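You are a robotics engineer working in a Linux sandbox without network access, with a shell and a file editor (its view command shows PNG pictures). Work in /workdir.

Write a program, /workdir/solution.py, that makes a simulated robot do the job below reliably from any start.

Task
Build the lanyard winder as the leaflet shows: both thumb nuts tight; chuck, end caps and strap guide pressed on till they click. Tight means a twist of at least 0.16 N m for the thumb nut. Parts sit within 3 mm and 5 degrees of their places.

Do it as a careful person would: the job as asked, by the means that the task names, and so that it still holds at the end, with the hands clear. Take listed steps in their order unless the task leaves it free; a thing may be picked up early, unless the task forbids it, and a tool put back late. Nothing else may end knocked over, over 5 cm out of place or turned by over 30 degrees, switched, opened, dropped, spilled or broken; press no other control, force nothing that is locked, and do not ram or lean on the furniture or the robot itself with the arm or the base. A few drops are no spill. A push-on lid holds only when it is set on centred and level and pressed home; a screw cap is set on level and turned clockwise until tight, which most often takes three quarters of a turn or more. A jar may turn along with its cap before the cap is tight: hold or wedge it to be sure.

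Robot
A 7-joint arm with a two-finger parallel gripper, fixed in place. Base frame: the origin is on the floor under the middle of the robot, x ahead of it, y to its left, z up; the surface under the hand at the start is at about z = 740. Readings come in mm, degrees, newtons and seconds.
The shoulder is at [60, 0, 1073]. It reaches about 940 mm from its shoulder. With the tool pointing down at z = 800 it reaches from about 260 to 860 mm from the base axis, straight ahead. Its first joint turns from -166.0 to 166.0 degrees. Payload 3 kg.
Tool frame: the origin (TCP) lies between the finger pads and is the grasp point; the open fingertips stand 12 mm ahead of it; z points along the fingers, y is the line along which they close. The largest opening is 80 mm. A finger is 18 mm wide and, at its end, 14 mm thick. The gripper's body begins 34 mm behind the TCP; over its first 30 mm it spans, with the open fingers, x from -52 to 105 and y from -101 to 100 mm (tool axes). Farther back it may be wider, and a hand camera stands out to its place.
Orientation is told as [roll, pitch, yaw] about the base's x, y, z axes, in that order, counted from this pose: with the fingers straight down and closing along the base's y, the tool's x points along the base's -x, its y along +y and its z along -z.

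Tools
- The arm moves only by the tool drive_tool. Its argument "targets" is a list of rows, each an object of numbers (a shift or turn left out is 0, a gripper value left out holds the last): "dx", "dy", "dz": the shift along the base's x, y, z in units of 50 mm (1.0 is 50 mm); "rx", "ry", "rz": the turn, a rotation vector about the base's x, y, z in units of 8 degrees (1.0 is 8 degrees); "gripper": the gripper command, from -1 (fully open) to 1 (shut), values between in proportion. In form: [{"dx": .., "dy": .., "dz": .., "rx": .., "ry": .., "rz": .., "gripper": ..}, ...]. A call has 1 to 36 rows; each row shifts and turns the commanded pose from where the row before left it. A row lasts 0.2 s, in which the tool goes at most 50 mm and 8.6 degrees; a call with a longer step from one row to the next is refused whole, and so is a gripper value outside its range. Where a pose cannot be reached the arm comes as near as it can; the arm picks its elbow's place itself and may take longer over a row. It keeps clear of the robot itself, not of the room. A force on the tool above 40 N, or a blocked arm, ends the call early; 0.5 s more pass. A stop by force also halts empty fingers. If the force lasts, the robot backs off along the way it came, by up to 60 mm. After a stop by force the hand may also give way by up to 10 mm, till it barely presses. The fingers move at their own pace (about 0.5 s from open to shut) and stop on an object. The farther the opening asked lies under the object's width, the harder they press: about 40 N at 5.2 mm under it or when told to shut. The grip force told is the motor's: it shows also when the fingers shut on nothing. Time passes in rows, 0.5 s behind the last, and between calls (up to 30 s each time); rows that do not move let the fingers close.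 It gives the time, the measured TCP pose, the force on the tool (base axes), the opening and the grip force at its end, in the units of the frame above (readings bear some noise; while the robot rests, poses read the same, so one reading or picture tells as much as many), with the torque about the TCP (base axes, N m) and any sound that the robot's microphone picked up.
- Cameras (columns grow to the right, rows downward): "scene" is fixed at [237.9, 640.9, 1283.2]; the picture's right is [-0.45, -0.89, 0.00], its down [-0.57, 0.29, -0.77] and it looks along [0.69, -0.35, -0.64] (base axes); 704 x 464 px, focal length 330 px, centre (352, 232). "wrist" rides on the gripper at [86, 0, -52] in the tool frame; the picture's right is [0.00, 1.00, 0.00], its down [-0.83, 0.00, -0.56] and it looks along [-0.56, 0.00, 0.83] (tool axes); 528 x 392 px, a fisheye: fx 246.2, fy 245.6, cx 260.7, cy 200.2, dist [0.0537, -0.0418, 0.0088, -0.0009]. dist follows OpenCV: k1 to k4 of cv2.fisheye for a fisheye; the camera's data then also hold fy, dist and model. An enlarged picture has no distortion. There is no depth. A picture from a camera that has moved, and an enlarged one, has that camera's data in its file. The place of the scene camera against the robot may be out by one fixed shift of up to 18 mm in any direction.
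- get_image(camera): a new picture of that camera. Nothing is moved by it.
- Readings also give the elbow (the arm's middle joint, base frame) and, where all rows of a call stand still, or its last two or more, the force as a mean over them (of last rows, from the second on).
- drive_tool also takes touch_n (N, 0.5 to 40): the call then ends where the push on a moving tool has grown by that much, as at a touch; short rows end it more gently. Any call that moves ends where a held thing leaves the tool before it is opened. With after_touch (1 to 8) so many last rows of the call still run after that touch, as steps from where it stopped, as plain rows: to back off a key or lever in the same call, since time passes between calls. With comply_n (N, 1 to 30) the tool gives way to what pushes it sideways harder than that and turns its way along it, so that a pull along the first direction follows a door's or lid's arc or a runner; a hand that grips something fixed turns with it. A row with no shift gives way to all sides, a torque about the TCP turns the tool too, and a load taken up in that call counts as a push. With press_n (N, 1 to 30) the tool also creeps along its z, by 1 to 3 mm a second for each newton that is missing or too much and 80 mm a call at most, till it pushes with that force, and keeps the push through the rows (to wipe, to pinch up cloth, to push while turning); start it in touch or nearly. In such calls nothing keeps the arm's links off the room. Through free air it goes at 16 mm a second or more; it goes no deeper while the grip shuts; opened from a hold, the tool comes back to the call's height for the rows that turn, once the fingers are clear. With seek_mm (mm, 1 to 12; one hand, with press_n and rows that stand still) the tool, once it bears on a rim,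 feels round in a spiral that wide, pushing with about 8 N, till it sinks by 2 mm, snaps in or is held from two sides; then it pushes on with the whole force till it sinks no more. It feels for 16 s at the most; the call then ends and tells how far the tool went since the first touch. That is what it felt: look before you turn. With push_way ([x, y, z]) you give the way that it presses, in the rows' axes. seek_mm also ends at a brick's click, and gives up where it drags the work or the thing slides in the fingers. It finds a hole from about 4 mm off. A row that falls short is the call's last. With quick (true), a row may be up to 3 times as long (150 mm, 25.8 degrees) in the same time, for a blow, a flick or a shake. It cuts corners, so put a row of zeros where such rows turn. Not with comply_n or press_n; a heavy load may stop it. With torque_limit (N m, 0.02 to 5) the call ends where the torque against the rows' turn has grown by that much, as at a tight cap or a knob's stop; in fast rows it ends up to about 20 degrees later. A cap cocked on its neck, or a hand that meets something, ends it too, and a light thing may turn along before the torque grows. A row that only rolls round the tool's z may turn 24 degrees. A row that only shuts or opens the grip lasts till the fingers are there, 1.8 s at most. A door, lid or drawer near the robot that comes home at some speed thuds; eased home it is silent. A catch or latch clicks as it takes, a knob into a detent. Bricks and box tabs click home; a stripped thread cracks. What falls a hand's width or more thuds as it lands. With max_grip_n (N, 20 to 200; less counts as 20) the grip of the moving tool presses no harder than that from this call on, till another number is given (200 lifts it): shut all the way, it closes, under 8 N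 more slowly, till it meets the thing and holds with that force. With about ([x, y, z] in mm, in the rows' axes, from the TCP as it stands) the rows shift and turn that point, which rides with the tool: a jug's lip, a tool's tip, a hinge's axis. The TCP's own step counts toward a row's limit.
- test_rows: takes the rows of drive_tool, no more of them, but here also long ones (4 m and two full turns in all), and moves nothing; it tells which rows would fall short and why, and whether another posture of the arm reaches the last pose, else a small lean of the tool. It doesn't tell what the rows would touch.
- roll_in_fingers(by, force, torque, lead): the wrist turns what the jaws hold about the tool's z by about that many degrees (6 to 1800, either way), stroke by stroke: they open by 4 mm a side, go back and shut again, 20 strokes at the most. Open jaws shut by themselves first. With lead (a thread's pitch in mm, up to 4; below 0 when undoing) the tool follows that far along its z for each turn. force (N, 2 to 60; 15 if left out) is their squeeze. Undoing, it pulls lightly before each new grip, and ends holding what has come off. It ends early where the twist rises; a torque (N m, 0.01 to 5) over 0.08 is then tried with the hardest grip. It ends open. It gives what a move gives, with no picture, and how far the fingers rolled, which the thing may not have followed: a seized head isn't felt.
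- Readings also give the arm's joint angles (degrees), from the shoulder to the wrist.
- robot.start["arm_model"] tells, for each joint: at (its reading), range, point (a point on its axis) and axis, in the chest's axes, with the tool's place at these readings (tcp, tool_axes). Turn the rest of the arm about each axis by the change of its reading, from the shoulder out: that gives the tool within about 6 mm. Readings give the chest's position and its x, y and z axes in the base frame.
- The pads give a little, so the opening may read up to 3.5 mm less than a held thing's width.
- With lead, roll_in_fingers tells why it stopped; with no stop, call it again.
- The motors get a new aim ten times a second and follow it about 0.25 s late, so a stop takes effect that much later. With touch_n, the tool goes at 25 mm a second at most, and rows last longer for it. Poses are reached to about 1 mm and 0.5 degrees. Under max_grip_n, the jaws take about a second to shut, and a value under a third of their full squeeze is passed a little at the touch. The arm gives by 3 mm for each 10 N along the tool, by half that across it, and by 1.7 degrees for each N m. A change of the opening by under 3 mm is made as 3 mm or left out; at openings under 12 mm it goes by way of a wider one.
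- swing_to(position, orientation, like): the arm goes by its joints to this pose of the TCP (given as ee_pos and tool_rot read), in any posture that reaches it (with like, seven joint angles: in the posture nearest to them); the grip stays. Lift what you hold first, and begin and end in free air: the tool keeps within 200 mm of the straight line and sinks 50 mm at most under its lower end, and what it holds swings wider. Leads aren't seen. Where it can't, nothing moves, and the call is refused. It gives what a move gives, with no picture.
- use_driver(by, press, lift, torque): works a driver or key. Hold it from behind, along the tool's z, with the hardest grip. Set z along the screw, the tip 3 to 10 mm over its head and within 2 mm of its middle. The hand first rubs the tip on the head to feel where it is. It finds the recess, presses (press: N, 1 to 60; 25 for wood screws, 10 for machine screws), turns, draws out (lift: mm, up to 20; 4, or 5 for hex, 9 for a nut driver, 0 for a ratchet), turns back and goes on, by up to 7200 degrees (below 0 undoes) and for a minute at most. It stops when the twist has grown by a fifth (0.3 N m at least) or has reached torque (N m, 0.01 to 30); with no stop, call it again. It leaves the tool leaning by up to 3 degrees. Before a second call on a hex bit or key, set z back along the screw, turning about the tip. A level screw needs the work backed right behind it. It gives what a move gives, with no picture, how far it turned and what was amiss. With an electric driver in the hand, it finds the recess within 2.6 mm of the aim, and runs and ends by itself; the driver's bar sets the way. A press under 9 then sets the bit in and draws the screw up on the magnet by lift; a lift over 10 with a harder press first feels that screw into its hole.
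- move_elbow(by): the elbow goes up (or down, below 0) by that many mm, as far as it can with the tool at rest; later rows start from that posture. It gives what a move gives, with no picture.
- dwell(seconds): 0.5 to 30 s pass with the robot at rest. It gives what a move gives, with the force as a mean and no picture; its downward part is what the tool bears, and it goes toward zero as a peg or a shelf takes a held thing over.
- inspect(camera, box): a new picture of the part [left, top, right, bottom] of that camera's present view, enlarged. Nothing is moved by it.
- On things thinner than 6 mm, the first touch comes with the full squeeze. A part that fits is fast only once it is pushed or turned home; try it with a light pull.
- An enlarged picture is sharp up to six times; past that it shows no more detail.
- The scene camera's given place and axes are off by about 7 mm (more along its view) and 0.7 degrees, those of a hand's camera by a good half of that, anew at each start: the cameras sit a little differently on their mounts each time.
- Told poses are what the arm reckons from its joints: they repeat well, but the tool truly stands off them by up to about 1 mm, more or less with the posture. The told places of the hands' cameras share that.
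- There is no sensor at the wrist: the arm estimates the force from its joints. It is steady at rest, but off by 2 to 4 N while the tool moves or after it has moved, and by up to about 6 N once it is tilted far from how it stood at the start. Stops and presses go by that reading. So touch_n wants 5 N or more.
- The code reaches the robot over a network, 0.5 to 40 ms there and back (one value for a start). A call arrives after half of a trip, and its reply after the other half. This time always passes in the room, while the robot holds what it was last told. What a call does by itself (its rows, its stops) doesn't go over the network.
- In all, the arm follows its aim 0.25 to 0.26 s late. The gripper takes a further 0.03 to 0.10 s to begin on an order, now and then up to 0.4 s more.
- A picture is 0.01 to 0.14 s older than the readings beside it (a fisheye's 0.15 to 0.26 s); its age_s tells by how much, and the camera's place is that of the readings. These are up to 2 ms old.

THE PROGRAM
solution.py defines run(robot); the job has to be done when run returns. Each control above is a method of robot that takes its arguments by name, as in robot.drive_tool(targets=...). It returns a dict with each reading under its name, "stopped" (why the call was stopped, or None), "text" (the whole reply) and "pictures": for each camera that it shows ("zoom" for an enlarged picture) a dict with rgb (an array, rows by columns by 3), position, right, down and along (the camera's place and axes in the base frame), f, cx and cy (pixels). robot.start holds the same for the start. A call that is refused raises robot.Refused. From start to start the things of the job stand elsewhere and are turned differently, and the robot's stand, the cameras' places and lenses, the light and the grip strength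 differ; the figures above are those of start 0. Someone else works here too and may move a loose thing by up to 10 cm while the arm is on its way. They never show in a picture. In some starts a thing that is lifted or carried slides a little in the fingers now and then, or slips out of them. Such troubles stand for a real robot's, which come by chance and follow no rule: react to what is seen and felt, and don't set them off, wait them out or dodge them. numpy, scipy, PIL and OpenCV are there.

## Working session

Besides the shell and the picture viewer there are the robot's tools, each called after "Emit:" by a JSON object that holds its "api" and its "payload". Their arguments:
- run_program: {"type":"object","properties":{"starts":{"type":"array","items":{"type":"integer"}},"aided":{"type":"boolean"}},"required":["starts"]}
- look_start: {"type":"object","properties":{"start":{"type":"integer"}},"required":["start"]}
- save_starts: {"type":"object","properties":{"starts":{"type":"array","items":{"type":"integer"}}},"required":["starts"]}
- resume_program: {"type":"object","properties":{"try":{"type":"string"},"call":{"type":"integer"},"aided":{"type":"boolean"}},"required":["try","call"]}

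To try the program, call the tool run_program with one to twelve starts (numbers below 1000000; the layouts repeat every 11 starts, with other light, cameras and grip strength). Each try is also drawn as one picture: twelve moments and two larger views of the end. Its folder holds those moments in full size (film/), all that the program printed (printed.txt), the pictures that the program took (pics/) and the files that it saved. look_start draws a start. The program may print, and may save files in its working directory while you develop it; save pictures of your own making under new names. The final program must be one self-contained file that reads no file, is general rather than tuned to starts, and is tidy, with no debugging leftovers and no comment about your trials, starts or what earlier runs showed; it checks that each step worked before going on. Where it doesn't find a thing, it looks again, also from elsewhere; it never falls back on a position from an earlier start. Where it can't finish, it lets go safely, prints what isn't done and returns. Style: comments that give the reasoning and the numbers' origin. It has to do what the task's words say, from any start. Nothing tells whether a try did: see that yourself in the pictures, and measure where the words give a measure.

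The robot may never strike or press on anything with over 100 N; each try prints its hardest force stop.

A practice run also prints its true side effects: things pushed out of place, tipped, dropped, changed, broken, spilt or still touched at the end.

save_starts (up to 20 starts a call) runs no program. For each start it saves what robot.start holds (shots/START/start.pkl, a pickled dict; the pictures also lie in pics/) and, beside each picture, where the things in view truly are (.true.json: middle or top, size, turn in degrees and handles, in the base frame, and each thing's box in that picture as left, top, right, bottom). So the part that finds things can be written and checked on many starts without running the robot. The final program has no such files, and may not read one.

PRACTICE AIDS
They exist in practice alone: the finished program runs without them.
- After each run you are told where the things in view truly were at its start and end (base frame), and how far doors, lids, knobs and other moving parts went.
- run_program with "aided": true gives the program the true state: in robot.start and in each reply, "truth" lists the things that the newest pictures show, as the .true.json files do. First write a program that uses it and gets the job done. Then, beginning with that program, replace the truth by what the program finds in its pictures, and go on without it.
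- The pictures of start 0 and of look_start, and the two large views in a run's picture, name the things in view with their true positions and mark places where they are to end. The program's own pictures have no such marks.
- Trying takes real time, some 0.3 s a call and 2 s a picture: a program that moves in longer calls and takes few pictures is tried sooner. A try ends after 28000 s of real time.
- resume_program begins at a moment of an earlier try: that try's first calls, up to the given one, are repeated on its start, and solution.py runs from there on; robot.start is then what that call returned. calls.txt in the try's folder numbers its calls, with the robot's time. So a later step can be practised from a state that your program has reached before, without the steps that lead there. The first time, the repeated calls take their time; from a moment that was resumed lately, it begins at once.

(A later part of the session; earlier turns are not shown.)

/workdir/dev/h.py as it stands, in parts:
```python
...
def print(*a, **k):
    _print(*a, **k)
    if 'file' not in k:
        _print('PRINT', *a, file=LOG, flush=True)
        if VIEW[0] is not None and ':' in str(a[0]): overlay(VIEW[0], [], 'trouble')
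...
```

Emit:
{"api": "run_program", "payload": {"starts": [200,201,202,203,204,205,206,207,208,209,210,211]}}

```text
start 200: the program ran to its end; ended at 1340 s after 743 calls; force stops 0; side effects: none; picture: runs/039_start200/film.png
truly, at the start (base frame, mm): brass bush middle [593.0, -134.0, 745.0], turned -117.0 degrees; brass bush middle [617.0, 21.0, 745.0], turned 75.0 degrees; brass bush middle [917.0, -36.0, 745.0], turned -157.0 degrees; crank wheel middle [857.0, -140.0, 765.0], turned 155.0 degrees; white gear middle [621.0, -78.0, 752.0], turned 37.0 degrees; blue gear middle [716.0, -172.0, 756.0], turned -121.0 degrees; guide roller middle [622.0, -471.0, 754.0], turned -155.0 degrees; guide roller middle [506.0, -632.0, 754.0], turned 160.0 degrees; guide roller middle [390.0, -258.0, 754.0], turned 127.0 degrees; thumb nut middle [124.0, -614.0, 747.0], turned 147.0 degrees; thumb nut middle [478.0, -233.0, 747.0], turned 19.0 degrees; card chuck middle [361.0, -640.0, 752.0], turned -38.0 degrees; end cap middle [312.0, -481.0, 747.0], turned 34.0 degrees; end cap middle [422.0, -585.0, 747.0], turned -142.0 degrees; end cap middle [336.0, -509.0, 747.0], turned -8.0 degrees; strap guide middle [408.0, -691.0, 750.0], turned 32.0 degrees
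truly, at the end (base frame, mm): crank wheel middle [665.0, -283.0, 790.0], turned -134.0 degrees; white gear middle [609.0, -338.0, 777.0], turned 79.0 degrees; blue gear middle [577.0, -370.0, 781.0], turned 96.0 degrees; guide roller middle [511.0, -394.0, 826.0], turned -120.0 degrees; guide roller middle [477.0, -428.0, 826.0], turned -156.0 degrees; guide roller middle [535.0, -452.0, 826.0], turned 121.0 degrees; thumb nut middle [609.0, -338.0, 797.0], turned -98.0 degrees; thumb nut middle [664.0, -283.0, 797.0], turned 36.0 degrees; card chuck middle [577.0, -370.0, 810.0], turned 45.0 degrees; end cap middle [477.0, -428.0, 848.0], turned 70.0 degrees; end cap middle [535.0, -452.0, 848.0], turned -148.0 degrees; end cap middle [511.0, -394.0, 848.0], turned 16.0 degrees; strap guide middle [498.0, -489.0, 821.0], turned -135.0 degrees; winder base middle [587.0, -361.0, 795.0], turned -135.0 degrees; winder leaflet middle [789.0, -535.0, 873.0], turned -133.0 degrees
The winder is built: every part was seen on its seat, the nuts are tight and the push fits are home.

start 201: the program ran to its end; ended at 1345 s after 764 calls; force stops 0; side effects: none; picture: runs/039_start201/film.png
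truly, at the start (base frame, mm): brass bush middle [698.0, -100.0, 745.0], turned 102.0 degrees; brass bush middle [548.0, -237.0, 745.0], turned 4.0 degrees; brass bush middle [398.0, -309.0, 745.0], turned 121.0 degrees; crank wheel middle [902.0, -291.0, 765.0], turned 21.0 degrees; white gear middle [807.0, -47.0, 752.0], turned 124.0 degrees; blue gear middle [619.0, -161.0, 756.0], turned -150.0 degrees; guide roller middle [580.0, -554.0, 754.0], turned 5.0 degrees; guide roller middle [441.0, -635.0, 754.0], turned 92.0 degrees; guide roller middle [312.0, -376.0, 754.0], turned -95.0 degrees; thumb nut middle [211.0, -453.0, 747.0], turned -14.0 degrees; thumb nut middle [344.0, -536.0, 747.0], turned 30.0 degrees; card chuck middle [288.0, -814.0, 752.0], turned 18.0 degrees; end cap middle [275.0, -501.0, 747.0], turned 25.0 degrees; strap guide middle [160.0, -728.0, 750.0], turned -157.0 degrees
truly, at the end (base frame, mm): crank wheel middle [629.0, -318.0, 790.0], turned -135.0 degrees; white gear middle [573.0, -373.0, 777.0], turned 171.0 degrees; blue gear middle [542.0, -406.0, 781.0], turned 68.0 degrees; guide roller middle [475.0, -429.0, 826.0], turned 60.0 degrees; guide roller middle [441.0, -463.0, 826.0], turned 138.0 degrees; guide roller middle [499.0, -487.0, 826.0], turned -90.0 degrees; thumb nut middle [574.0, -374.0, 797.0], turned 55.0 degrees; thumb nut middle [629.0, -318.0, 797.0], turned 55.0 degrees; card chuck middle [542.0, -406.0, 810.0], turned -135.0 degrees; end cap middle [476.0, -429.0, 848.0], turned -89.0 degrees; end cap middle [500.0, -487.0, 848.0], turned 50.0 degrees; end cap middle [442.0, -463.0, 848.0], turned 142.0 degrees; strap guide middle [463.0, -524.0, 821.0], turned -135.0 degrees; winder base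 middle [551.0, -396.0, 795.0], turned -135.0 degrees; winder leaflet middle [729.0, -597.0, 873.0], turned -134.0 degrees
chuck on the blue gear: the chuck left the fingers
The winder is built: every part was seen on its seat, the nuts are tight and the push fits are home.

start 202: the program ran to its end; ended at 1582 s after 923 calls; force stops 0; side effects: none; picture: runs/039_start202/film.png
truly, at the start (base frame, mm): brass bush middle [463.0, 216.0, 745.0], turned -148.0 degrees; brass bush middle [441.0, 11.0, 745.0], turned -2.0 degrees; brass bush middle [718.0, 268.0, 745.0], turned -5.0 degrees; crank wheel middle [824.0, 417.0, 765.0], turned -38.0 degrees; white gear middle [580.0, 412.0, 752.0], turned -96.0 degrees; blue gear middle [573.0, 554.0, 756.0], turned -33.0 degrees; guide roller middle [785.0, -166.0, 754.0], turned 2.0 degrees; guide roller middle [641.0, -195.0, 754.0], turned -2.0 degrees; guide roller middle [589.0, -213.0, 754.0], turned 135.0 degrees; thumb nut middle [495.0, -73.0, 747.0], turned 38.0 degrees; thumb nut middle [665.0, -433.0, 747.0], turned -77.0 degrees; card chuck middle [471.0, -294.0, 752.0], turned 165.0 degrees; end cap middle [762.0, 17.0, 747.0], turned -144.0 degrees; end cap middle [744.0, -104.0, 747.0], turned 128.0 degrees; end cap middle [561.0, -410.0, 747.0], turned 5.0 degrees; strap guide middle [698.0, -365.0, 750.0], turned 38.0 degrees
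truly, at the end (base frame, mm): crank wheel middle [620.0, 170.0, 790.0], turned -90.0 degrees; white gear middle [620.0, 91.0, 777.0], turned -55.0 degrees; blue gear middle [620.0, 46.0, 781.0], turned -167.0 degrees; guide roller middle [590.0, -66.0, 826.0], turned 42.0 degrees; guide roller middle [590.0, -18.0, 826.0], turned 7.0 degrees; guide roller middle [648.0, -41.0, 826.0], turned 155.0 degrees; thumb nut middle [619.0, 170.0, 797.0], turned 101.0 degrees; thumb nut middle [620.0, 91.0, 797.0], turned 23.0 degrees; card chuck middle [620.0, 46.0, 810.0], turned -90.0 degrees; end cap middle [648.0, -41.0, 848.0], turned -143.0 degrees; end cap middle [590.0, -17.0, 848.0], turned 147.0 degrees; end cap middle [590.0, -65.0, 848.0], turned 65.0 degrees; strap guide middle [648.0, -93.0, 821.0], turned 90.0 degrees; winder base middle [620.0, 60.0, 795.0], turned -90.0 degrees; winder leaflet middle [885.0, 102.0, 873.0], turned -90.0 degrees
blue gear on gear post 3: the blue gear left the fingers
thumb nut on gear post 1: the jaws did not close on the thumb nut
chuck on the blue gear: the chuck left the fingers
strap guide on the square post: the strap guide left the fingers
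The winder is built: every part was seen on its seat, the nuts are tight and the push fits are home.

start 203: the program ran to its end; ended at 1393 s after 776 calls; force stops 0; side effects: none; picture: runs/039_start203/film.png
truly, at the start (base frame, mm): brass bush middle [636.0, 551.0, 745.0], turned 77.0 degrees; brass bush middle [459.0, 293.0, 745.0], turned 173.0 degrees; brass bush middle [746.0, 234.0, 745.0], turned 60.0 degrees; crank wheel middle [792.0, 485.0, 765.0], turned 164.0 degrees; white gear middle [483.0, 427.0, 752.0], turned 51.0 degrees; blue gear middle [621.0, 618.0, 756.0], turned 122.0 degrees; guide roller middle [519.0, -79.0, 754.0], turned -113.0 degrees; guide roller middle [729.0, -69.0, 754.0], turned -26.0 degrees; guide roller middle [632.0, -277.0, 754.0], turned -155.0 degrees; thumb nut middle [617.0, -150.0, 747.0], turned -150.0 degrees; thumb nut middle [464.0, -264.0, 747.0], turned -152.0 degrees; card chuck middle [448.0, -126.0, 752.0], turned 15.0 degrees; end cap middle [733.0, 69.0, 747.0], turned -73.0 degrees; end cap middle [731.0, 18.0, 747.0], turned 28.0 degrees; end cap middle [596.0, -72.0, 747.0], turned -89.0 degrees; strap guide middle [691.0, -293.0, 750.0], turned 38.0 degrees
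truly, at the end (base frame, mm): crank wheel middle [620.0, 270.0, 790.0], turned -91.0 degrees; white gear middle [620.0, 191.0, 777.0], turned 82.0 degrees; blue gear middle [620.0, 146.0, 781.0], turned 113.0 degrees; guide roller middle [648.0, 59.0, 826.0], turned -93.0 degrees; guide roller middle [590.0, 83.0, 826.0], turned 4.0 degrees; guide roller middle [590.0, 34.0, 826.0], turned -85.0 degrees; thumb nut middle [620.0, 270.0, 797.0], turned -110.0 degrees; thumb nut middle [620.0, 191.0, 797.0], turned -89.0 degrees; card chuck middle [620.0, 146.0, 810.0], turned 90.0 degrees; end cap middle [648.0, 59.0, 848.0], turned -23.0 degrees; end cap middle [590.0, 35.0, 848.0], turned 58.0 degrees; end cap middle [590.0, 83.0, 848.0], turned -101.0 degrees; strap guide middle [648.0, 7.0, 821.0], turned -90.0 degrees; winder base middle [620.0, 160.0, 795.0], turned -90.0 degrees; winder leaflet middle [879.0, 165.0, 873.0], turned -90.0 degrees
The winder is built: every part was seen on its seat, the nuts are tight and the push fits are home.

start 204: the program ran to its end; ended at 1641 s after 976 calls; force stops 0; side effects: none; picture: runs/039_start204/film.png
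truly, at the start (base frame, mm): brass bush middle [502.0, 55.0, 745.0], turned -63.0 degrees; brass bush middle [442.0, 195.0, 745.0], turned -32.0 degrees; brass bush middle [536.0, 440.0, 745.0], turned 87.0 degrees; crank wheel middle [738.0, 415.0, 765.0], turned -89.0 degrees; white gear middle [591.0, 271.0, 752.0], turned -50.0 degrees; blue gear middle [503.0, 303.0, 756.0], turned -21.0 degrees; guide roller middle [618.0, -254.0, 754.0], turned -125.0 degrees; guide roller middle [703.0, -219.0, 754.0], turned -65.0 degrees; guide roller middle [492.0, -298.0, 754.0], turned 122.0 degrees; thumb nut middle [737.0, -287.0, 747.0], turned 168.0 degrees; thumb nut middle [395.0, -285.0, 747.0], turned -8.0 degrees; card chuck middle [508.0, -488.0, 752.0], turned 81.0 degrees; end cap middle [535.0, -238.0, 747.0], turned -96.0 degrees; end cap middle [526.0, -388.0, 747.0], turned 156.0 degrees; strap guide middle [653.0, -328.0, 750.0], turned 72.0 degrees; winder base middle [620.0, 10.0, 795.0], turned -90.0 degrees
truly, at the end (base frame, mm): crank wheel middle [620.0, 120.0, 790.0], turned -90.0 degrees; white gear middle [620.0, 41.0, 777.0], turned -168.0 degrees; blue gear middle [620.0, -4.0, 781.0], turned -93.0 degrees; guide roller middle [648.0, -90.0, 826.0], turned -125.0 degrees; guide roller middle [590.0, -67.0, 826.0], turned -26.0 degrees; guide roller middle [590.0, -115.0, 826.0], turned -168.0 degrees; thumb nut middle [620.0, 120.0, 797.0], turned -138.0 degrees; thumb nut middle [620.0, 41.0, 797.0], turned 70.0 degrees; card chuck middle [620.0, -4.0, 810.0], turned -90.0 degrees; end cap middle [648.0, -91.0, 848.0], turned -132.0 degrees; end cap middle [590.0, -67.0, 848.0], turned -89.0 degrees; end cap middle [590.0, -115.0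, 848.0], turned -144.0 degrees; strap guide middle [648.0, -143.0, 821.0], turned -90.0 degrees; winder base middle [620.0, 10.0, 795.0], turned -90.0 degrees; winder leaflet middle [843.0, 59.0, 873.0], turned -95.0 degrees
brass bush on gear post 2: the brass bush left the fingers
brass bush on gear post 3: the brass bush left the fingers
blue gear on gear post 3: the blue gear left the fingers
blue gear on gear post 3: the blue gear left the fingers
blue gear on gear post 3: the jaws did not close on the blue gear
The winder is built: every part was seen on its seat, the nuts are tight and the push fits are home.

start 205: the program ran to its end; ended at 1262 s after 715 calls; force stops 0; side effects: none; picture: runs/039_start205/film.png
truly, at the start (base frame, mm): brass bush middle [469.0, 515.0, 745.0], turned -144.0 degrees; brass bush middle [506.0, 335.0, 745.0], turned -45.0 degrees; brass bush middle [731.0, 358.0, 745.0], turned 111.0 degrees; crank wheel middle [636.0, 556.0, 765.0], turned 143.0 degrees; white gear middle [408.0, 427.0, 752.0], turned -14.0 degrees; blue gear middle [449.0, 657.0, 756.0], turned 51.0 degrees; guide roller middle [729.0, 214.0, 754.0], turned -96.0 degrees; guide roller middle [464.0, 278.0, 754.0], turned -79.0 degrees; guide roller middle [744.0, 46.0, 754.0], turned -162.0 degrees; thumb nut middle [486.0, 118.0, 747.0], turned -176.0 degrees; thumb nut middle [606.0, -143.0, 747.0], turned 125.0 degrees; card chuck middle [688.0, -178.0, 752.0], turned -29.0 degrees; end cap middle [740.0, 157.0, 747.0], turned 136.0 degrees; end cap middle [738.0, 119.0, 747.0], turned -129.0 degrees; end cap middle [624.0, -258.0, 747.0], turned -46.0 degrees; strap guide middle [676.0, -298.0, 750.0], turned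 -123.0 degrees
truly, at the end (base frame, mm): crank wheel middle [620.0, 320.0, 790.0], turned -90.0 degrees; white gear middle [620.0, 241.0, 777.0], turned 11.0 degrees; blue gear middle [620.0, 196.0, 781.0], turned -91.0 degrees; guide roller middle [590.0, 133.0, 826.0], turned 5.0 degrees; guide roller middle [590.0, 85.0, 826.0], turned -70.0 degrees; guide roller middle [648.0, 109.0, 826.0], turned -151.0 degrees; thumb nut middle [620.0, 320.0, 797.0], turned -153.0 degrees; thumb nut middle [620.0, 241.0, 797.0], turned 165.0 degrees; card chuck middle [620.0, 196.0, 810.0], turned 90.0 degrees; end cap middle [648.0, 109.0, 848.0], turned 166.0 degrees; end cap middle [590.0, 133.0, 848.0], turned -133.0 degrees; end cap middle [590.0, 85.0, 848.0], turned -6.0 degrees; strap guide middle [648.0, 57.0, 821.0], turned -90.0 degrees; winder base middle [620.0, 210.0, 795.0], turned -90.0 degrees; winder leaflet middle [870.0, 297.0, 873.0], turned -91.0 degrees
The winder is built: every part was seen on its seat, the nuts are tight and the push fits are home.

start 206: the program ran to its end; ended at 1317 s after 735 calls; force stops 0; side effects: none; picture: runs/039_start206/film.png
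truly, at the start (base frame, mm): brass bush middle [625.0, -52.0, 745.0], turned 127.0 degrees; brass bush middle [775.0, -41.0, 745.0], turned -21.0 degrees; brass bush middle [553.0, -131.0, 745.0], turned -16.0 degrees; crank wheel middle [900.0, -221.0, 765.0], turned -62.0 degrees; white gear middle [889.0, -14.0, 752.0], turned -124.0 degrees; blue gear middle [707.0, 74.0, 756.0], turned -145.0 degrees; guide roller middle [718.0, -373.0, 754.0], turned 51.0 degrees; guide roller middle [382.0, -632.0, 754.0], turned 89.0 degrees; guide roller middle [416.0, -532.0, 754.0], turned -87.0 degrees; thumb nut middle [472.0, -211.0, 747.0], turned -110.0 degrees; thumb nut middle [340.0, -347.0, 747.0], turned -70.0 degrees; card chuck middle [337.0, -703.0, 752.0], turned 144.0 degrees; end cap middle [673.0, -441.0, 747.0], turned -24.0 degrees; end cap middle [458.0, -642.0, 747.0], turned -144.0 degrees; end cap middle [467.0, -495.0, 747.0], turned -103.0 degrees; strap guide middle [205.0, -548.0, 750.0], turned 43.0 degrees
truly, at the end (base frame, mm): crank wheel middle [700.0, -247.0, 790.0], turned -134.0 degrees; white gear middle [645.0, -303.0, 777.0], turned -56.0 degrees; blue gear middle [612.0, -335.0, 781.0], turned 68.0 degrees; guide roller middle [547.0, -359.0, 826.0], turned 95.0 degrees; guide roller middle [512.0, -393.0, 826.0], turned 135.0 degrees; guide roller middle [571.0, -416.0, 826.0], turned -61.0 degrees; thumb nut middle [700.0, -247.0, 797.0], turned -90.0 degrees; thumb nut middle [644.0, -303.0, 797.0], turned -77.0 degrees; card chuck middle [612.0, -335.0, 810.0], turned 45.0 degrees; end cap middle [571.0, -416.0, 848.0], turned 0.0 degrees; end cap middle [513.0, -392.0, 848.0], turned -109.0 degrees; end cap middle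 [547.0, -358.0, 848.0], turned -128.0 degrees; strap guide middle [534.0, -453.0, 821.0], turned -135.0 degrees; winder base middle [622.0, -325.0, 795.0], turned -135.0 degrees; winder leaflet middle [756.0, -542.0, 873.0], turned -135.0 degrees
crank wheel on gear post 1: the crank wheel is no longer where it was seen
The winder is built: every part was seen on its seat, the nuts are tight and the push fits are home.

start 207: the program ran to its end; ended at 1420 s after 807 calls; force stops 0; side effects: none; picture: runs/039_start207/film.png
truly, at the start (base frame, mm): brass bush middle [501.0, 84.0, 745.0], turned 145.0 degrees; brass bush middle [700.0, 533.0, 745.0], turned -112.0 degrees; brass bush middle [644.0, 344.0, 745.0], turned -160.0 degrees; crank wheel middle [488.0, 281.0, 765.0], turned -159.0 degrees; white gear middle [851.0, 361.0, 752.0], turned -88.0 degrees; blue gear middle [720.0, 320.0, 756.0], turned -7.0 degrees; guide roller middle [841.0, -310.0, 754.0], turned -86.0 degrees; guide roller middle [665.0, -221.0, 754.0], turned -87.0 degrees; guide roller middle [556.0, -222.0, 754.0], turned 25.0 degrees; thumb nut middle [781.0, 81.0, 747.0], turned -152.0 degrees; thumb nut middle [728.0, -279.0, 747.0], turned 78.0 degrees; card chuck middle [585.0, -438.0, 752.0], turned -58.0 degrees; end cap middle [508.0, 21.0, 747.0], turned 112.0 degrees; end cap middle [515.0, -154.0, 747.0], turned -93.0 degrees; end cap middle [668.0, -363.0, 747.0], turned 113.0 degrees; strap guide middle [649.0, -275.0, 750.0], turned 31.0 degrees
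truly, at the end (base frame, mm): crank wheel middle [670.0, 170.0, 790.0], turned -89.0 degrees; white gear middle [670.0, 91.0, 777.0], turned -168.0 degrees; blue gear middle [670.0, 46.0, 781.0], turned -118.0 degrees; guide roller middle [640.0, -66.0, 826.0], turned 125.0 degrees; guide roller middle [640.0, -17.0, 826.0], turned -88.0 degrees; guide roller middle [697.0, -41.0, 826.0], turned 44.0 degrees; thumb nut middle [669.0, 170.0, 797.0], turned -118.0 degrees; thumb nut middle [670.0, 91.0, 797.0], turned 134.0 degrees; card chuck middle [670.0, 46.0, 810.0], turned 90.0 degrees; end cap middle [698.0, -41.0, 848.0], turned 113.0 degrees; end cap middle [640.0, -17.0, 848.0], turned -74.0 degrees; end cap middle [640.0, -65.0, 848.0], turned 165.0 degrees; strap guide middle [698.0, -93.0, 821.0], turned -90.0 degrees; winder base middle [670.0, 60.0, 795.0], turned -90.0 degrees; winder leaflet middle [929.0, 80.0, 873.0], turned -86.0 degrees
The winder is built: every part was seen on its seat, the nuts are tight and the push fits are home.

start 208: the program ran to its end; ended at 1377 s after 785 calls; force stops 0; side effects: none; picture: runs/039_start208/film.png
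truly, at the start (base frame, mm): brass bush middle [607.0, 547.0, 745.0], turned 121.0 degrees; brass bush middle [538.0, 493.0, 745.0], turned 51.0 degrees; brass bush middle [455.0, 295.0, 745.0], turned -134.0 degrees; crank wheel middle [725.0, 449.0, 765.0], turned 173.0 degrees; white gear middle [379.0, 281.0, 752.0], turned 62.0 degrees; blue gear middle [709.0, 601.0, 756.0], turned -4.0 degrees; guide roller middle [722.0, -123.0, 754.0], turned 107.0 degrees; guide roller middle [663.0, -122.0, 754.0], turned -88.0 degrees; guide roller middle [745.0, 69.0, 754.0], turned -9.0 degrees; thumb nut middle [402.0, -230.0, 747.0], turned 140.0 degrees; thumb nut middle [511.0, 60.0, 747.0], turned 6.0 degrees; card chuck middle [760.0, -228.0, 752.0], turned -158.0 degrees; end cap middle [492.0, -20.0, 747.0], turned -64.0 degrees; end cap middle [472.0, -138.0, 747.0], turned -11.0 degrees; end cap middle [461.0, -243.0, 747.0], turned -64.0 degrees; strap guide middle [657.0, -211.0, 750.0], turned -146.0 degrees
truly, at the end (base frame, mm): crank wheel middle [620.0, 220.0, 790.0], turned -90.0 degrees; white gear middle [620.0, 141.0, 777.0], turned 102.0 degrees; blue gear middle [620.0, 96.0, 781.0], turned 63.0 degrees; guide roller middle [590.0, -15.0, 826.0], turned 148.0 degrees; guide roller middle [648.0, 9.0, 826.0], turned -49.0 degrees; guide roller middle [590.0, 33.0, 826.0], turned 21.0 degrees; thumb nut middle [620.0, 141.0, 797.0], turned -156.0 degrees; thumb nut middle [620.0, 220.0, 797.0], turned 45.0 degrees; card chuck middle [620.0, 96.0, 810.0], turned 90.0 degrees; end cap middle [590.0, 33.0, 848.0], turned -62.0 degrees; end cap middle [648.0, 9.0, 848.0], turned 8.0 degrees; end cap middle [590.0, -15.0, 848.0], turned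 -12.0 degrees; strap guide middle [648.0, -43.0, 821.0], turned 90.0 degrees; winder base middle [620.0, 110.0, 795.0], turned -90.0 degrees; winder leaflet middle [885.0, 132.0, 873.0], turned -92.0 degrees
strap guide on the square post: the strap guide left the fingers
The winder is built: every part was seen on its seat, the nuts are tight and the push fits are home.

start 209: the program ran to its end; ended at 1299 s after 723 calls; force stops 0; side effects: none; picture: runs/039_start209/film.png
truly, at the start (base frame, mm): brass bush middle [638.0, 246.0, 745.0], turned -23.0 degrees; brass bush middle [513.0, -21.0, 745.0], turned -148.0 degrees; brass bush middle [752.0, 237.0, 745.0], turned 12.0 degrees; crank wheel middle [520.0, 312.0, 765.0], turned -171.0 degrees; white gear middle [660.0, 355.0, 752.0], turned 151.0 degrees; blue gear middle [629.0, 488.0, 756.0], turned 36.0 degrees; guide roller middle [503.0, -458.0, 754.0], turned -123.0 degrees; guide roller middle [624.0, -283.0, 754.0], turned 19.0 degrees; guide roller middle [502.0, -270.0, 754.0], turned 95.0 degrees; thumb nut middle [386.0, -165.0, 747.0], turned -88.0 degrees; thumb nut middle [452.0, -63.0, 747.0], turned 31.0 degrees; card chuck middle [711.0, -530.0, 752.0], turned -66.0 degrees; end cap middle [435.0, 70.0, 747.0], turned 94.0 degrees; end cap middle [513.0, -127.0, 747.0], turned -100.0 degrees; end cap middle [460.0, -393.0, 747.0], turned -166.0 degrees; strap guide middle [720.0, -437.0, 750.0], turned 114.0 degrees
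truly, at the end (base frame, mm): crank wheel middle [620.0, 120.0, 790.0], turned -90.0 degrees; white gear middle [620.0, 41.0, 777.0], turned -167.0 degrees; blue gear middle [620.0, -4.0, 781.0], turned -119.0 degrees; guide roller middle [590.0, -115.0, 826.0], turned -34.0 degrees; guide roller middle [590.0, -67.0, 826.0], turned 70.0 degrees; guide roller middle [648.0, -91.0, 826.0], turned 115.0 degrees; thumb nut middle [620.0, 41.0, 797.0], turned -18.0 degrees; thumb nut middle [620.0, 120.0, 797.0], turned 91.0 degrees; card chuck middle [620.0, -4.0, 810.0], turned 90.0 degrees; end cap middle [648.0, -91.0, 848.0], turned 91.0 degrees; end cap middle [590.0, -67.0, 848.0], turned -11.0 degrees; end cap middle [590.0, -115.0, 848.0], turned -101.0 degrees; strap guide middle [648.0, -143.0, 821.0], turned -90.0 degrees; winder base middle [620.0, 10.0, 795.0], turned -90.0 degrees; winder leaflet middle [882.0, 6.0, 873.0], turned -89.0 degrees
The winder is built: every part was seen on its seat, the nuts are tight and the push fits are home.

start 210: the program ran to its end; ended at 1301 s after 723 calls; force stops 0; side effects: none; picture: runs/039_start210/film.png
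truly, at the start (base frame, mm): brass bush middle [437.0, 208.0, 745.0], turned -130.0 degrees; brass bush middle [569.0, 447.0, 745.0], turned 99.0 degrees; brass bush middle [517.0, 569.0, 745.0], turned -160.0 degrees; crank wheel middle [754.0, 483.0, 765.0], turned -113.0 degrees; white gear middle [606.0, 541.0, 752.0], turned -12.0 degrees; blue gear middle [415.0, 379.0, 756.0], turned 137.0 degrees; guide roller middle [433.0, -177.0, 754.0], turned -21.0 degrees; guide roller middle [717.0, 28.0, 754.0], turned 93.0 degrees; guide roller middle [606.0, -189.0, 754.0], turned -60.0 degrees; thumb nut middle [474.0, 40.0, 747.0], turned -137.0 degrees; thumb nut middle [786.0, -261.0, 747.0], turned -19.0 degrees; card chuck middle [431.0, -54.0, 752.0], turned -126.0 degrees; end cap middle [501.0, 151.0, 747.0], turned -123.0 degrees; end cap middle [534.0, -77.0, 747.0], turned -105.0 degrees; end cap middle [605.0, -142.0, 747.0], turned 153.0 degrees; strap guide middle [755.0, -124.0, 750.0], turned -95.0 degrees
truly, at the end (base frame, mm): crank wheel middle [620.0, 320.0, 790.0], turned -91.0 degrees; white gear middle [620.0, 241.0, 777.0], turned 14.0 degrees; blue gear middle [620.0, 196.0, 781.0], turned 12.0 degrees; guide roller middle [590.0, 85.0, 826.0], turned 40.0 degrees; guide roller middle [590.0, 132.0, 826.0], turned 122.0 degrees; guide roller middle [648.0, 109.0, 826.0], turned 13.0 degrees; thumb nut middle [620.0, 320.0, 797.0], turned -117.0 degrees; thumb nut middle [620.0, 241.0, 797.0], turned 32.0 degrees; card chuck middle [620.0, 196.0, 810.0], turned 90.0 degrees; end cap middle [590.0, 133.0, 848.0], turned -104.0 degrees; end cap middle [648.0, 109.0, 848.0], turned -85.0 degrees; end cap middle [590.0, 85.0, 848.0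], turned -176.0 degrees; strap guide middle [648.0, 57.0, 821.0], turned 0.0 degrees; winder base middle [620.0, 210.0, 795.0], turned -90.0 degrees; winder leaflet middle [864.0, 158.0, 873.0], turned -96.0 degrees
The winder is built: every part was seen on its seat, the nuts are tight and the push fits are home.

start 211: the program ran to its end; ended at 1327 s after 750 calls; force stops 0; side effects: none; picture: runs/039_start211/film.png
truly, at the start (base frame, mm): brass bush middle [593.0, -134.0, 745.0], turned -117.0 degrees; brass bush middle [617.0, 21.0, 745.0], turned 75.0 degrees; brass bush middle [917.0, -36.0, 745.0], turned -157.0 degrees; crank wheel middle [857.0, -140.0, 765.0], turned 155.0 degrees; white gear middle [621.0, -78.0, 752.0], turned 37.0 degrees; blue gear middle [716.0, -172.0, 756.0], turned -121.0 degrees; guide roller middle [622.0, -471.0, 754.0], turned -155.0 degrees; guide roller middle [506.0, -632.0, 754.0], turned 160.0 degrees; guide roller middle [390.0, -258.0, 754.0], turned 127.0 degrees; thumb nut middle [124.0, -614.0, 747.0], turned 147.0 degrees; thumb nut middle [478.0, -233.0, 747.0], turned 19.0 degrees; card chuck middle [361.0, -640.0, 752.0], turned -38.0 degrees; end cap middle [312.0, -481.0, 747.0], turned 34.0 degrees; end cap middle [422.0, -585.0, 747.0], turned -142.0 degrees; end cap middle [336.0, -509.0, 747.0], turned -8.0 degrees; strap guide middle [408.0, -691.0, 750.0], turned 32.0 degrees
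truly, at the end (base frame, mm): crank wheel middle [664.0, -283.0, 790.0], turned -134.0 degrees; white gear middle [609.0, -338.0, 777.0], turned 78.0 degrees; blue gear middle [577.0, -370.0, 781.0], turned 96.0 degrees; guide roller middle [511.0, -394.0, 826.0], turned -120.0 degrees; guide roller middle [477.0, -428.0, 826.0], turned -155.0 degrees; guide roller middle [535.0, -452.0, 826.0], turned 122.0 degrees; thumb nut middle [609.0, -338.0, 797.0], turned -98.0 degrees; thumb nut middle [665.0, -283.0, 797.0], turned 33.0 degrees; card chuck middle [577.0, -370.0, 810.0], turned 45.0 degrees; end cap middle [477.0, -428.0, 848.0], turned 69.0 degrees; end cap middle [535.0, -452.0, 848.0], turned -127.0 degrees; end cap middle [511.0, -394.0, 848.0], turned 17.0 degrees; strap guide middle [498.0, -489.0, 821.0], turned -135.0 degrees; winder base middle [587.0, -361.0, 795.0], turned -135.0 degrees; winder leaflet middle [789.0, -535.0, 873.0], turned -133.0 degrees
The winder is built: every part was seen on its seat, the nuts are tight and the push fits are home.
```

View /workdir/runs/039_start204/film.png

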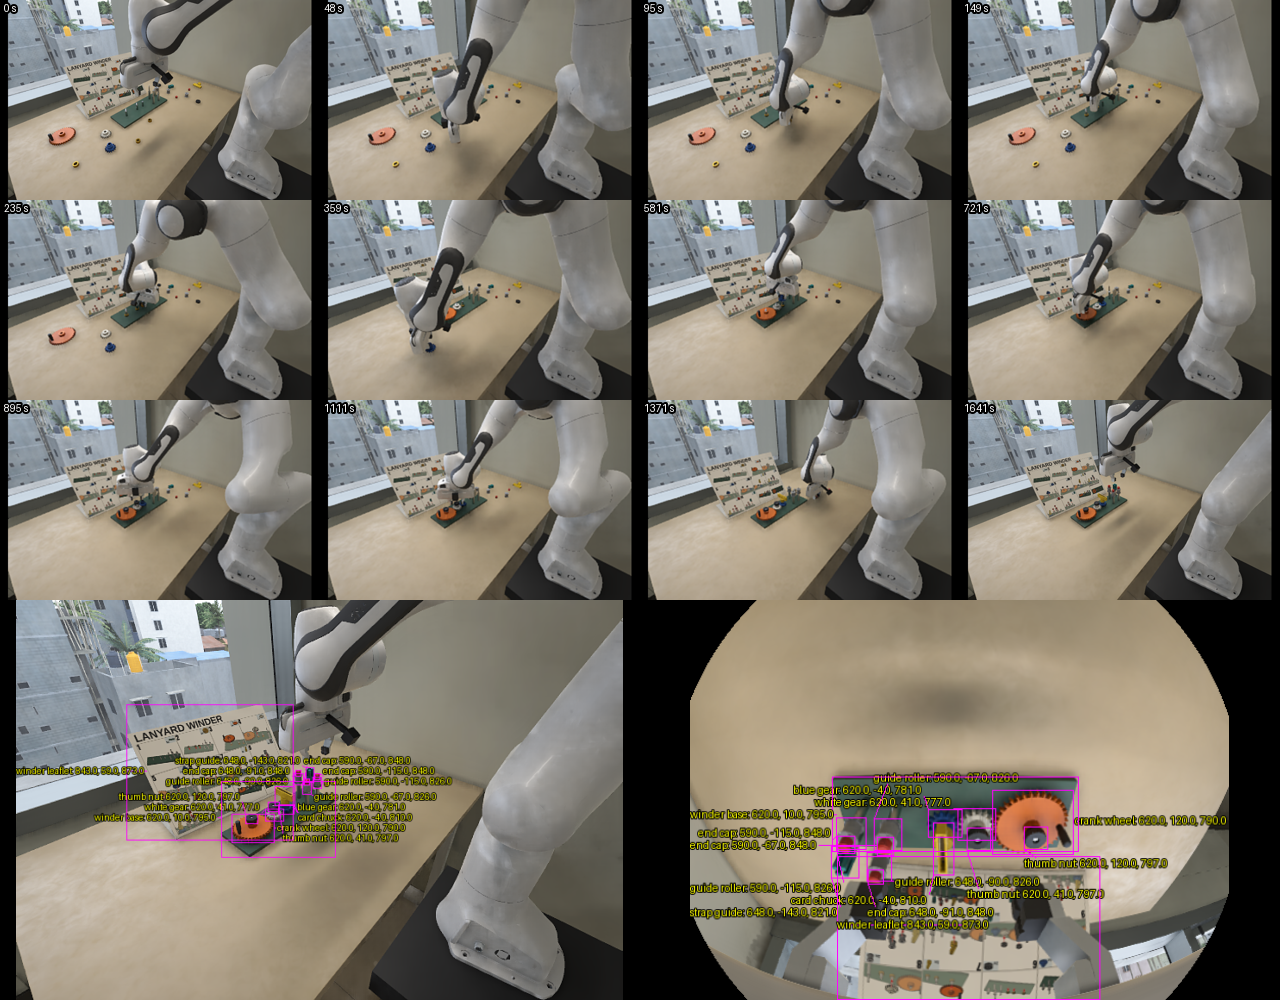

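```bash
cd /workdir; ls runs/039_start210 runs/039_start210/film; ls runs/039_start210/pics | tail -4; python - <<'E'
import glob,cv2,numpy as np
ims=[]
for s in range(200,212):
    f=sorted(glob.glob(f'/workdir/runs/039_start{s}/pics/*.png'))[-1]
    im=cv2.imread(f)[::-1,::-1].astype(float); im=np.clip(im*150/np.percentile(im,70),0,255).astype(np.uint8)
    im=cv2.resize(im,(360,360)); cv2.putText(im,str(s),(5,350),0,0.8,(255,255,255),2); ims.append(im)
cv2.imwrite('/workdir/v/ends.png',np.vstack([np.hstack(ims[k:k+4]) for k in (0,4,8)]))
E
```

```text
runs/039_start210:
calls.txt
film
film.png
pics
printed.txt
solution.py

runs/039_start210/film:
00_0s.png
01_40s.png
02_90s.png
03_127s.png
04_209s.png
05_295s.png
06_461s.png
07_644s.png
08_798s.png
09_942s.png
10_1157s.png
11_1301s.png
771_zoom.json
771_zoom.png
782_zoom.json
782_zoom.png
```

View /workdir/v/ends.png

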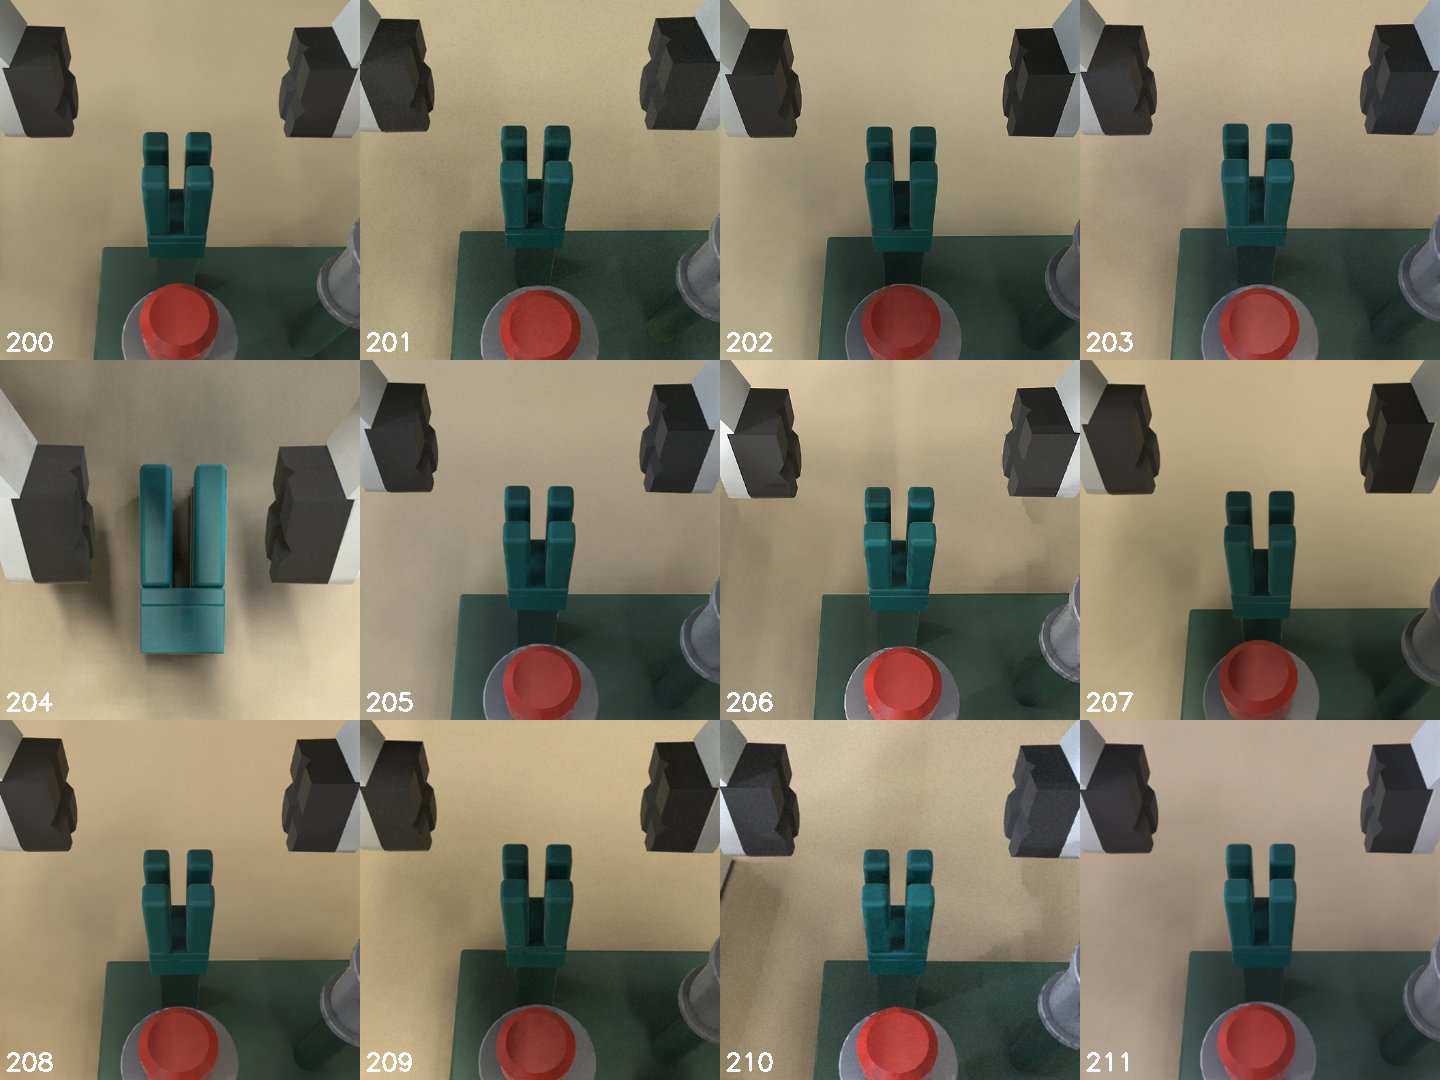

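```bash
cd /workdir && head -5 runs/039_start202/calls.txt | cut -c1-250; grep -n roll_in runs/039_start202/calls.txt | head -1; n=$(grep -n roll_in runs/039_start202/calls.txt | head -1 | cut -d: -f1); sed -n "$((n-62)),$((n-20))p" runs/039_start202/calls.txt | cut -c1-160
```

```text
1 0.7 s drive_tool
2 2.2 s drive_tool
3 3.4 s drive_tool
4 4.4 s dwell
5 4.4 s get_image
344:344 500.8 s roll_in_fingers
282 418.0 s drive_tool
283 423.3 s drive_tool
284 424.6 s drive_tool
285 426.3 s drive_tool
286 427.2 s drive_tool
287 428.2 s dwell
288 428.2 s inspect
289 429.2 s drive_tool
290 431.7 s drive_tool
291 432.7 s dwell
292 432.7 s inspect
293 434.1 s drive_tool
294 435.4 s drive_tool
295 436.1 s drive_tool
296 438.0 s drive_tool
297 439.0 s dwell
298 439.0 s inspect
299 440.5 s drive_tool
300 441.8 s drive_tool
301 443.4 s drive_tool
302 445.9 s drive_tool
303 446.6 s drive_tool
304 447.5 s drive_tool
305 448.2 s drive_tool
306 449.1 s drive_tool
307 450.1 s dwell
308 451.4 s drive_tool
309 452.9 s drive_tool
310 453.9 s dwell
311 453.9 s inspect
312 455.8 s drive_tool
313 456.8 s dwell
314 456.8 s inspect
315 457.9 s drive_tool
316 459.0 s drive_tool
317 459.7 s drive_tool
318 461.6 s drive_tool
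319 462.6 s dwell
320 462.6 s inspect
321 464.3 s drive_tool
322 465.8 s drive_tool
323 467.3 s drive_tool
324 468.8 s drive_tool
```

```bash
cd /workdir && python - <<'E'
import glob,cv2,numpy as np
d='/workdir/runs/039_start202'
calls=[l.split() for l in open(d+'/calls.txt')]
ins=[int(c[0]) for c in calls if c[3]=='inspect']
fs=sorted(glob.glob(d+'/pics/*_zoom.png'),key=lambda f:int(f.split('/')[-1].split('_')[0]))
print(len(ins),len(fs))
ims=[]
for n,f in zip(ins,fs):
    if n in (292,298,311,320):
        im=cv2.imread(f)[::-1,::-1].astype(float); im=np.clip(im*150/np.percentile(im,70),0,255).astype(np.uint8)
        im=cv2.resize(im,(360,360)); cv2.putText(im,str(n),(5,350),0,0.8,(255,255,255),2); ims.append(im)
cv2.imwrite('/workdir/v/ends.png',np.hstack(ims))
E
```

```text
112 112
```

View /workdir/v/ends.png

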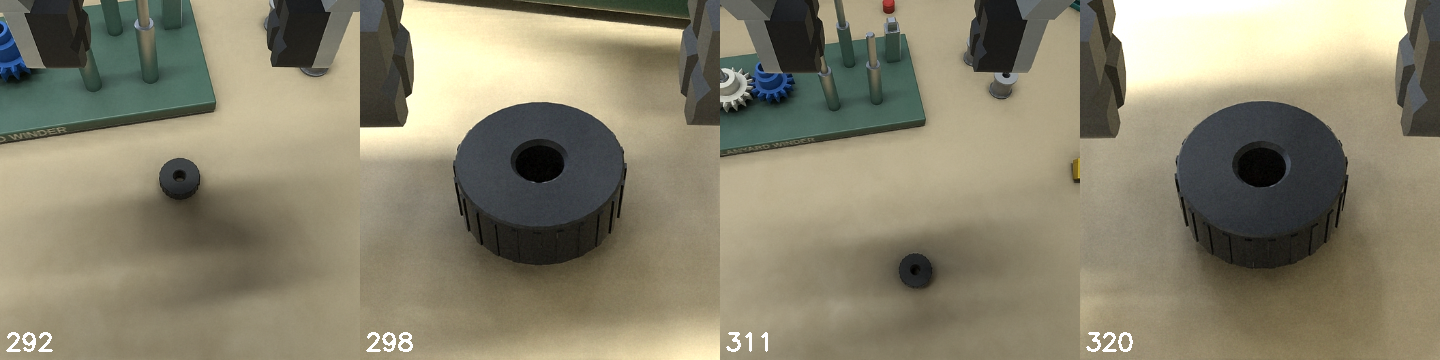

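```bash
cd /workdir && cat src/*.py | cmp - solution.py && echo "solution.py = clean build" && diff -rq src src_v6
```

```text
solution.py = clean build
```

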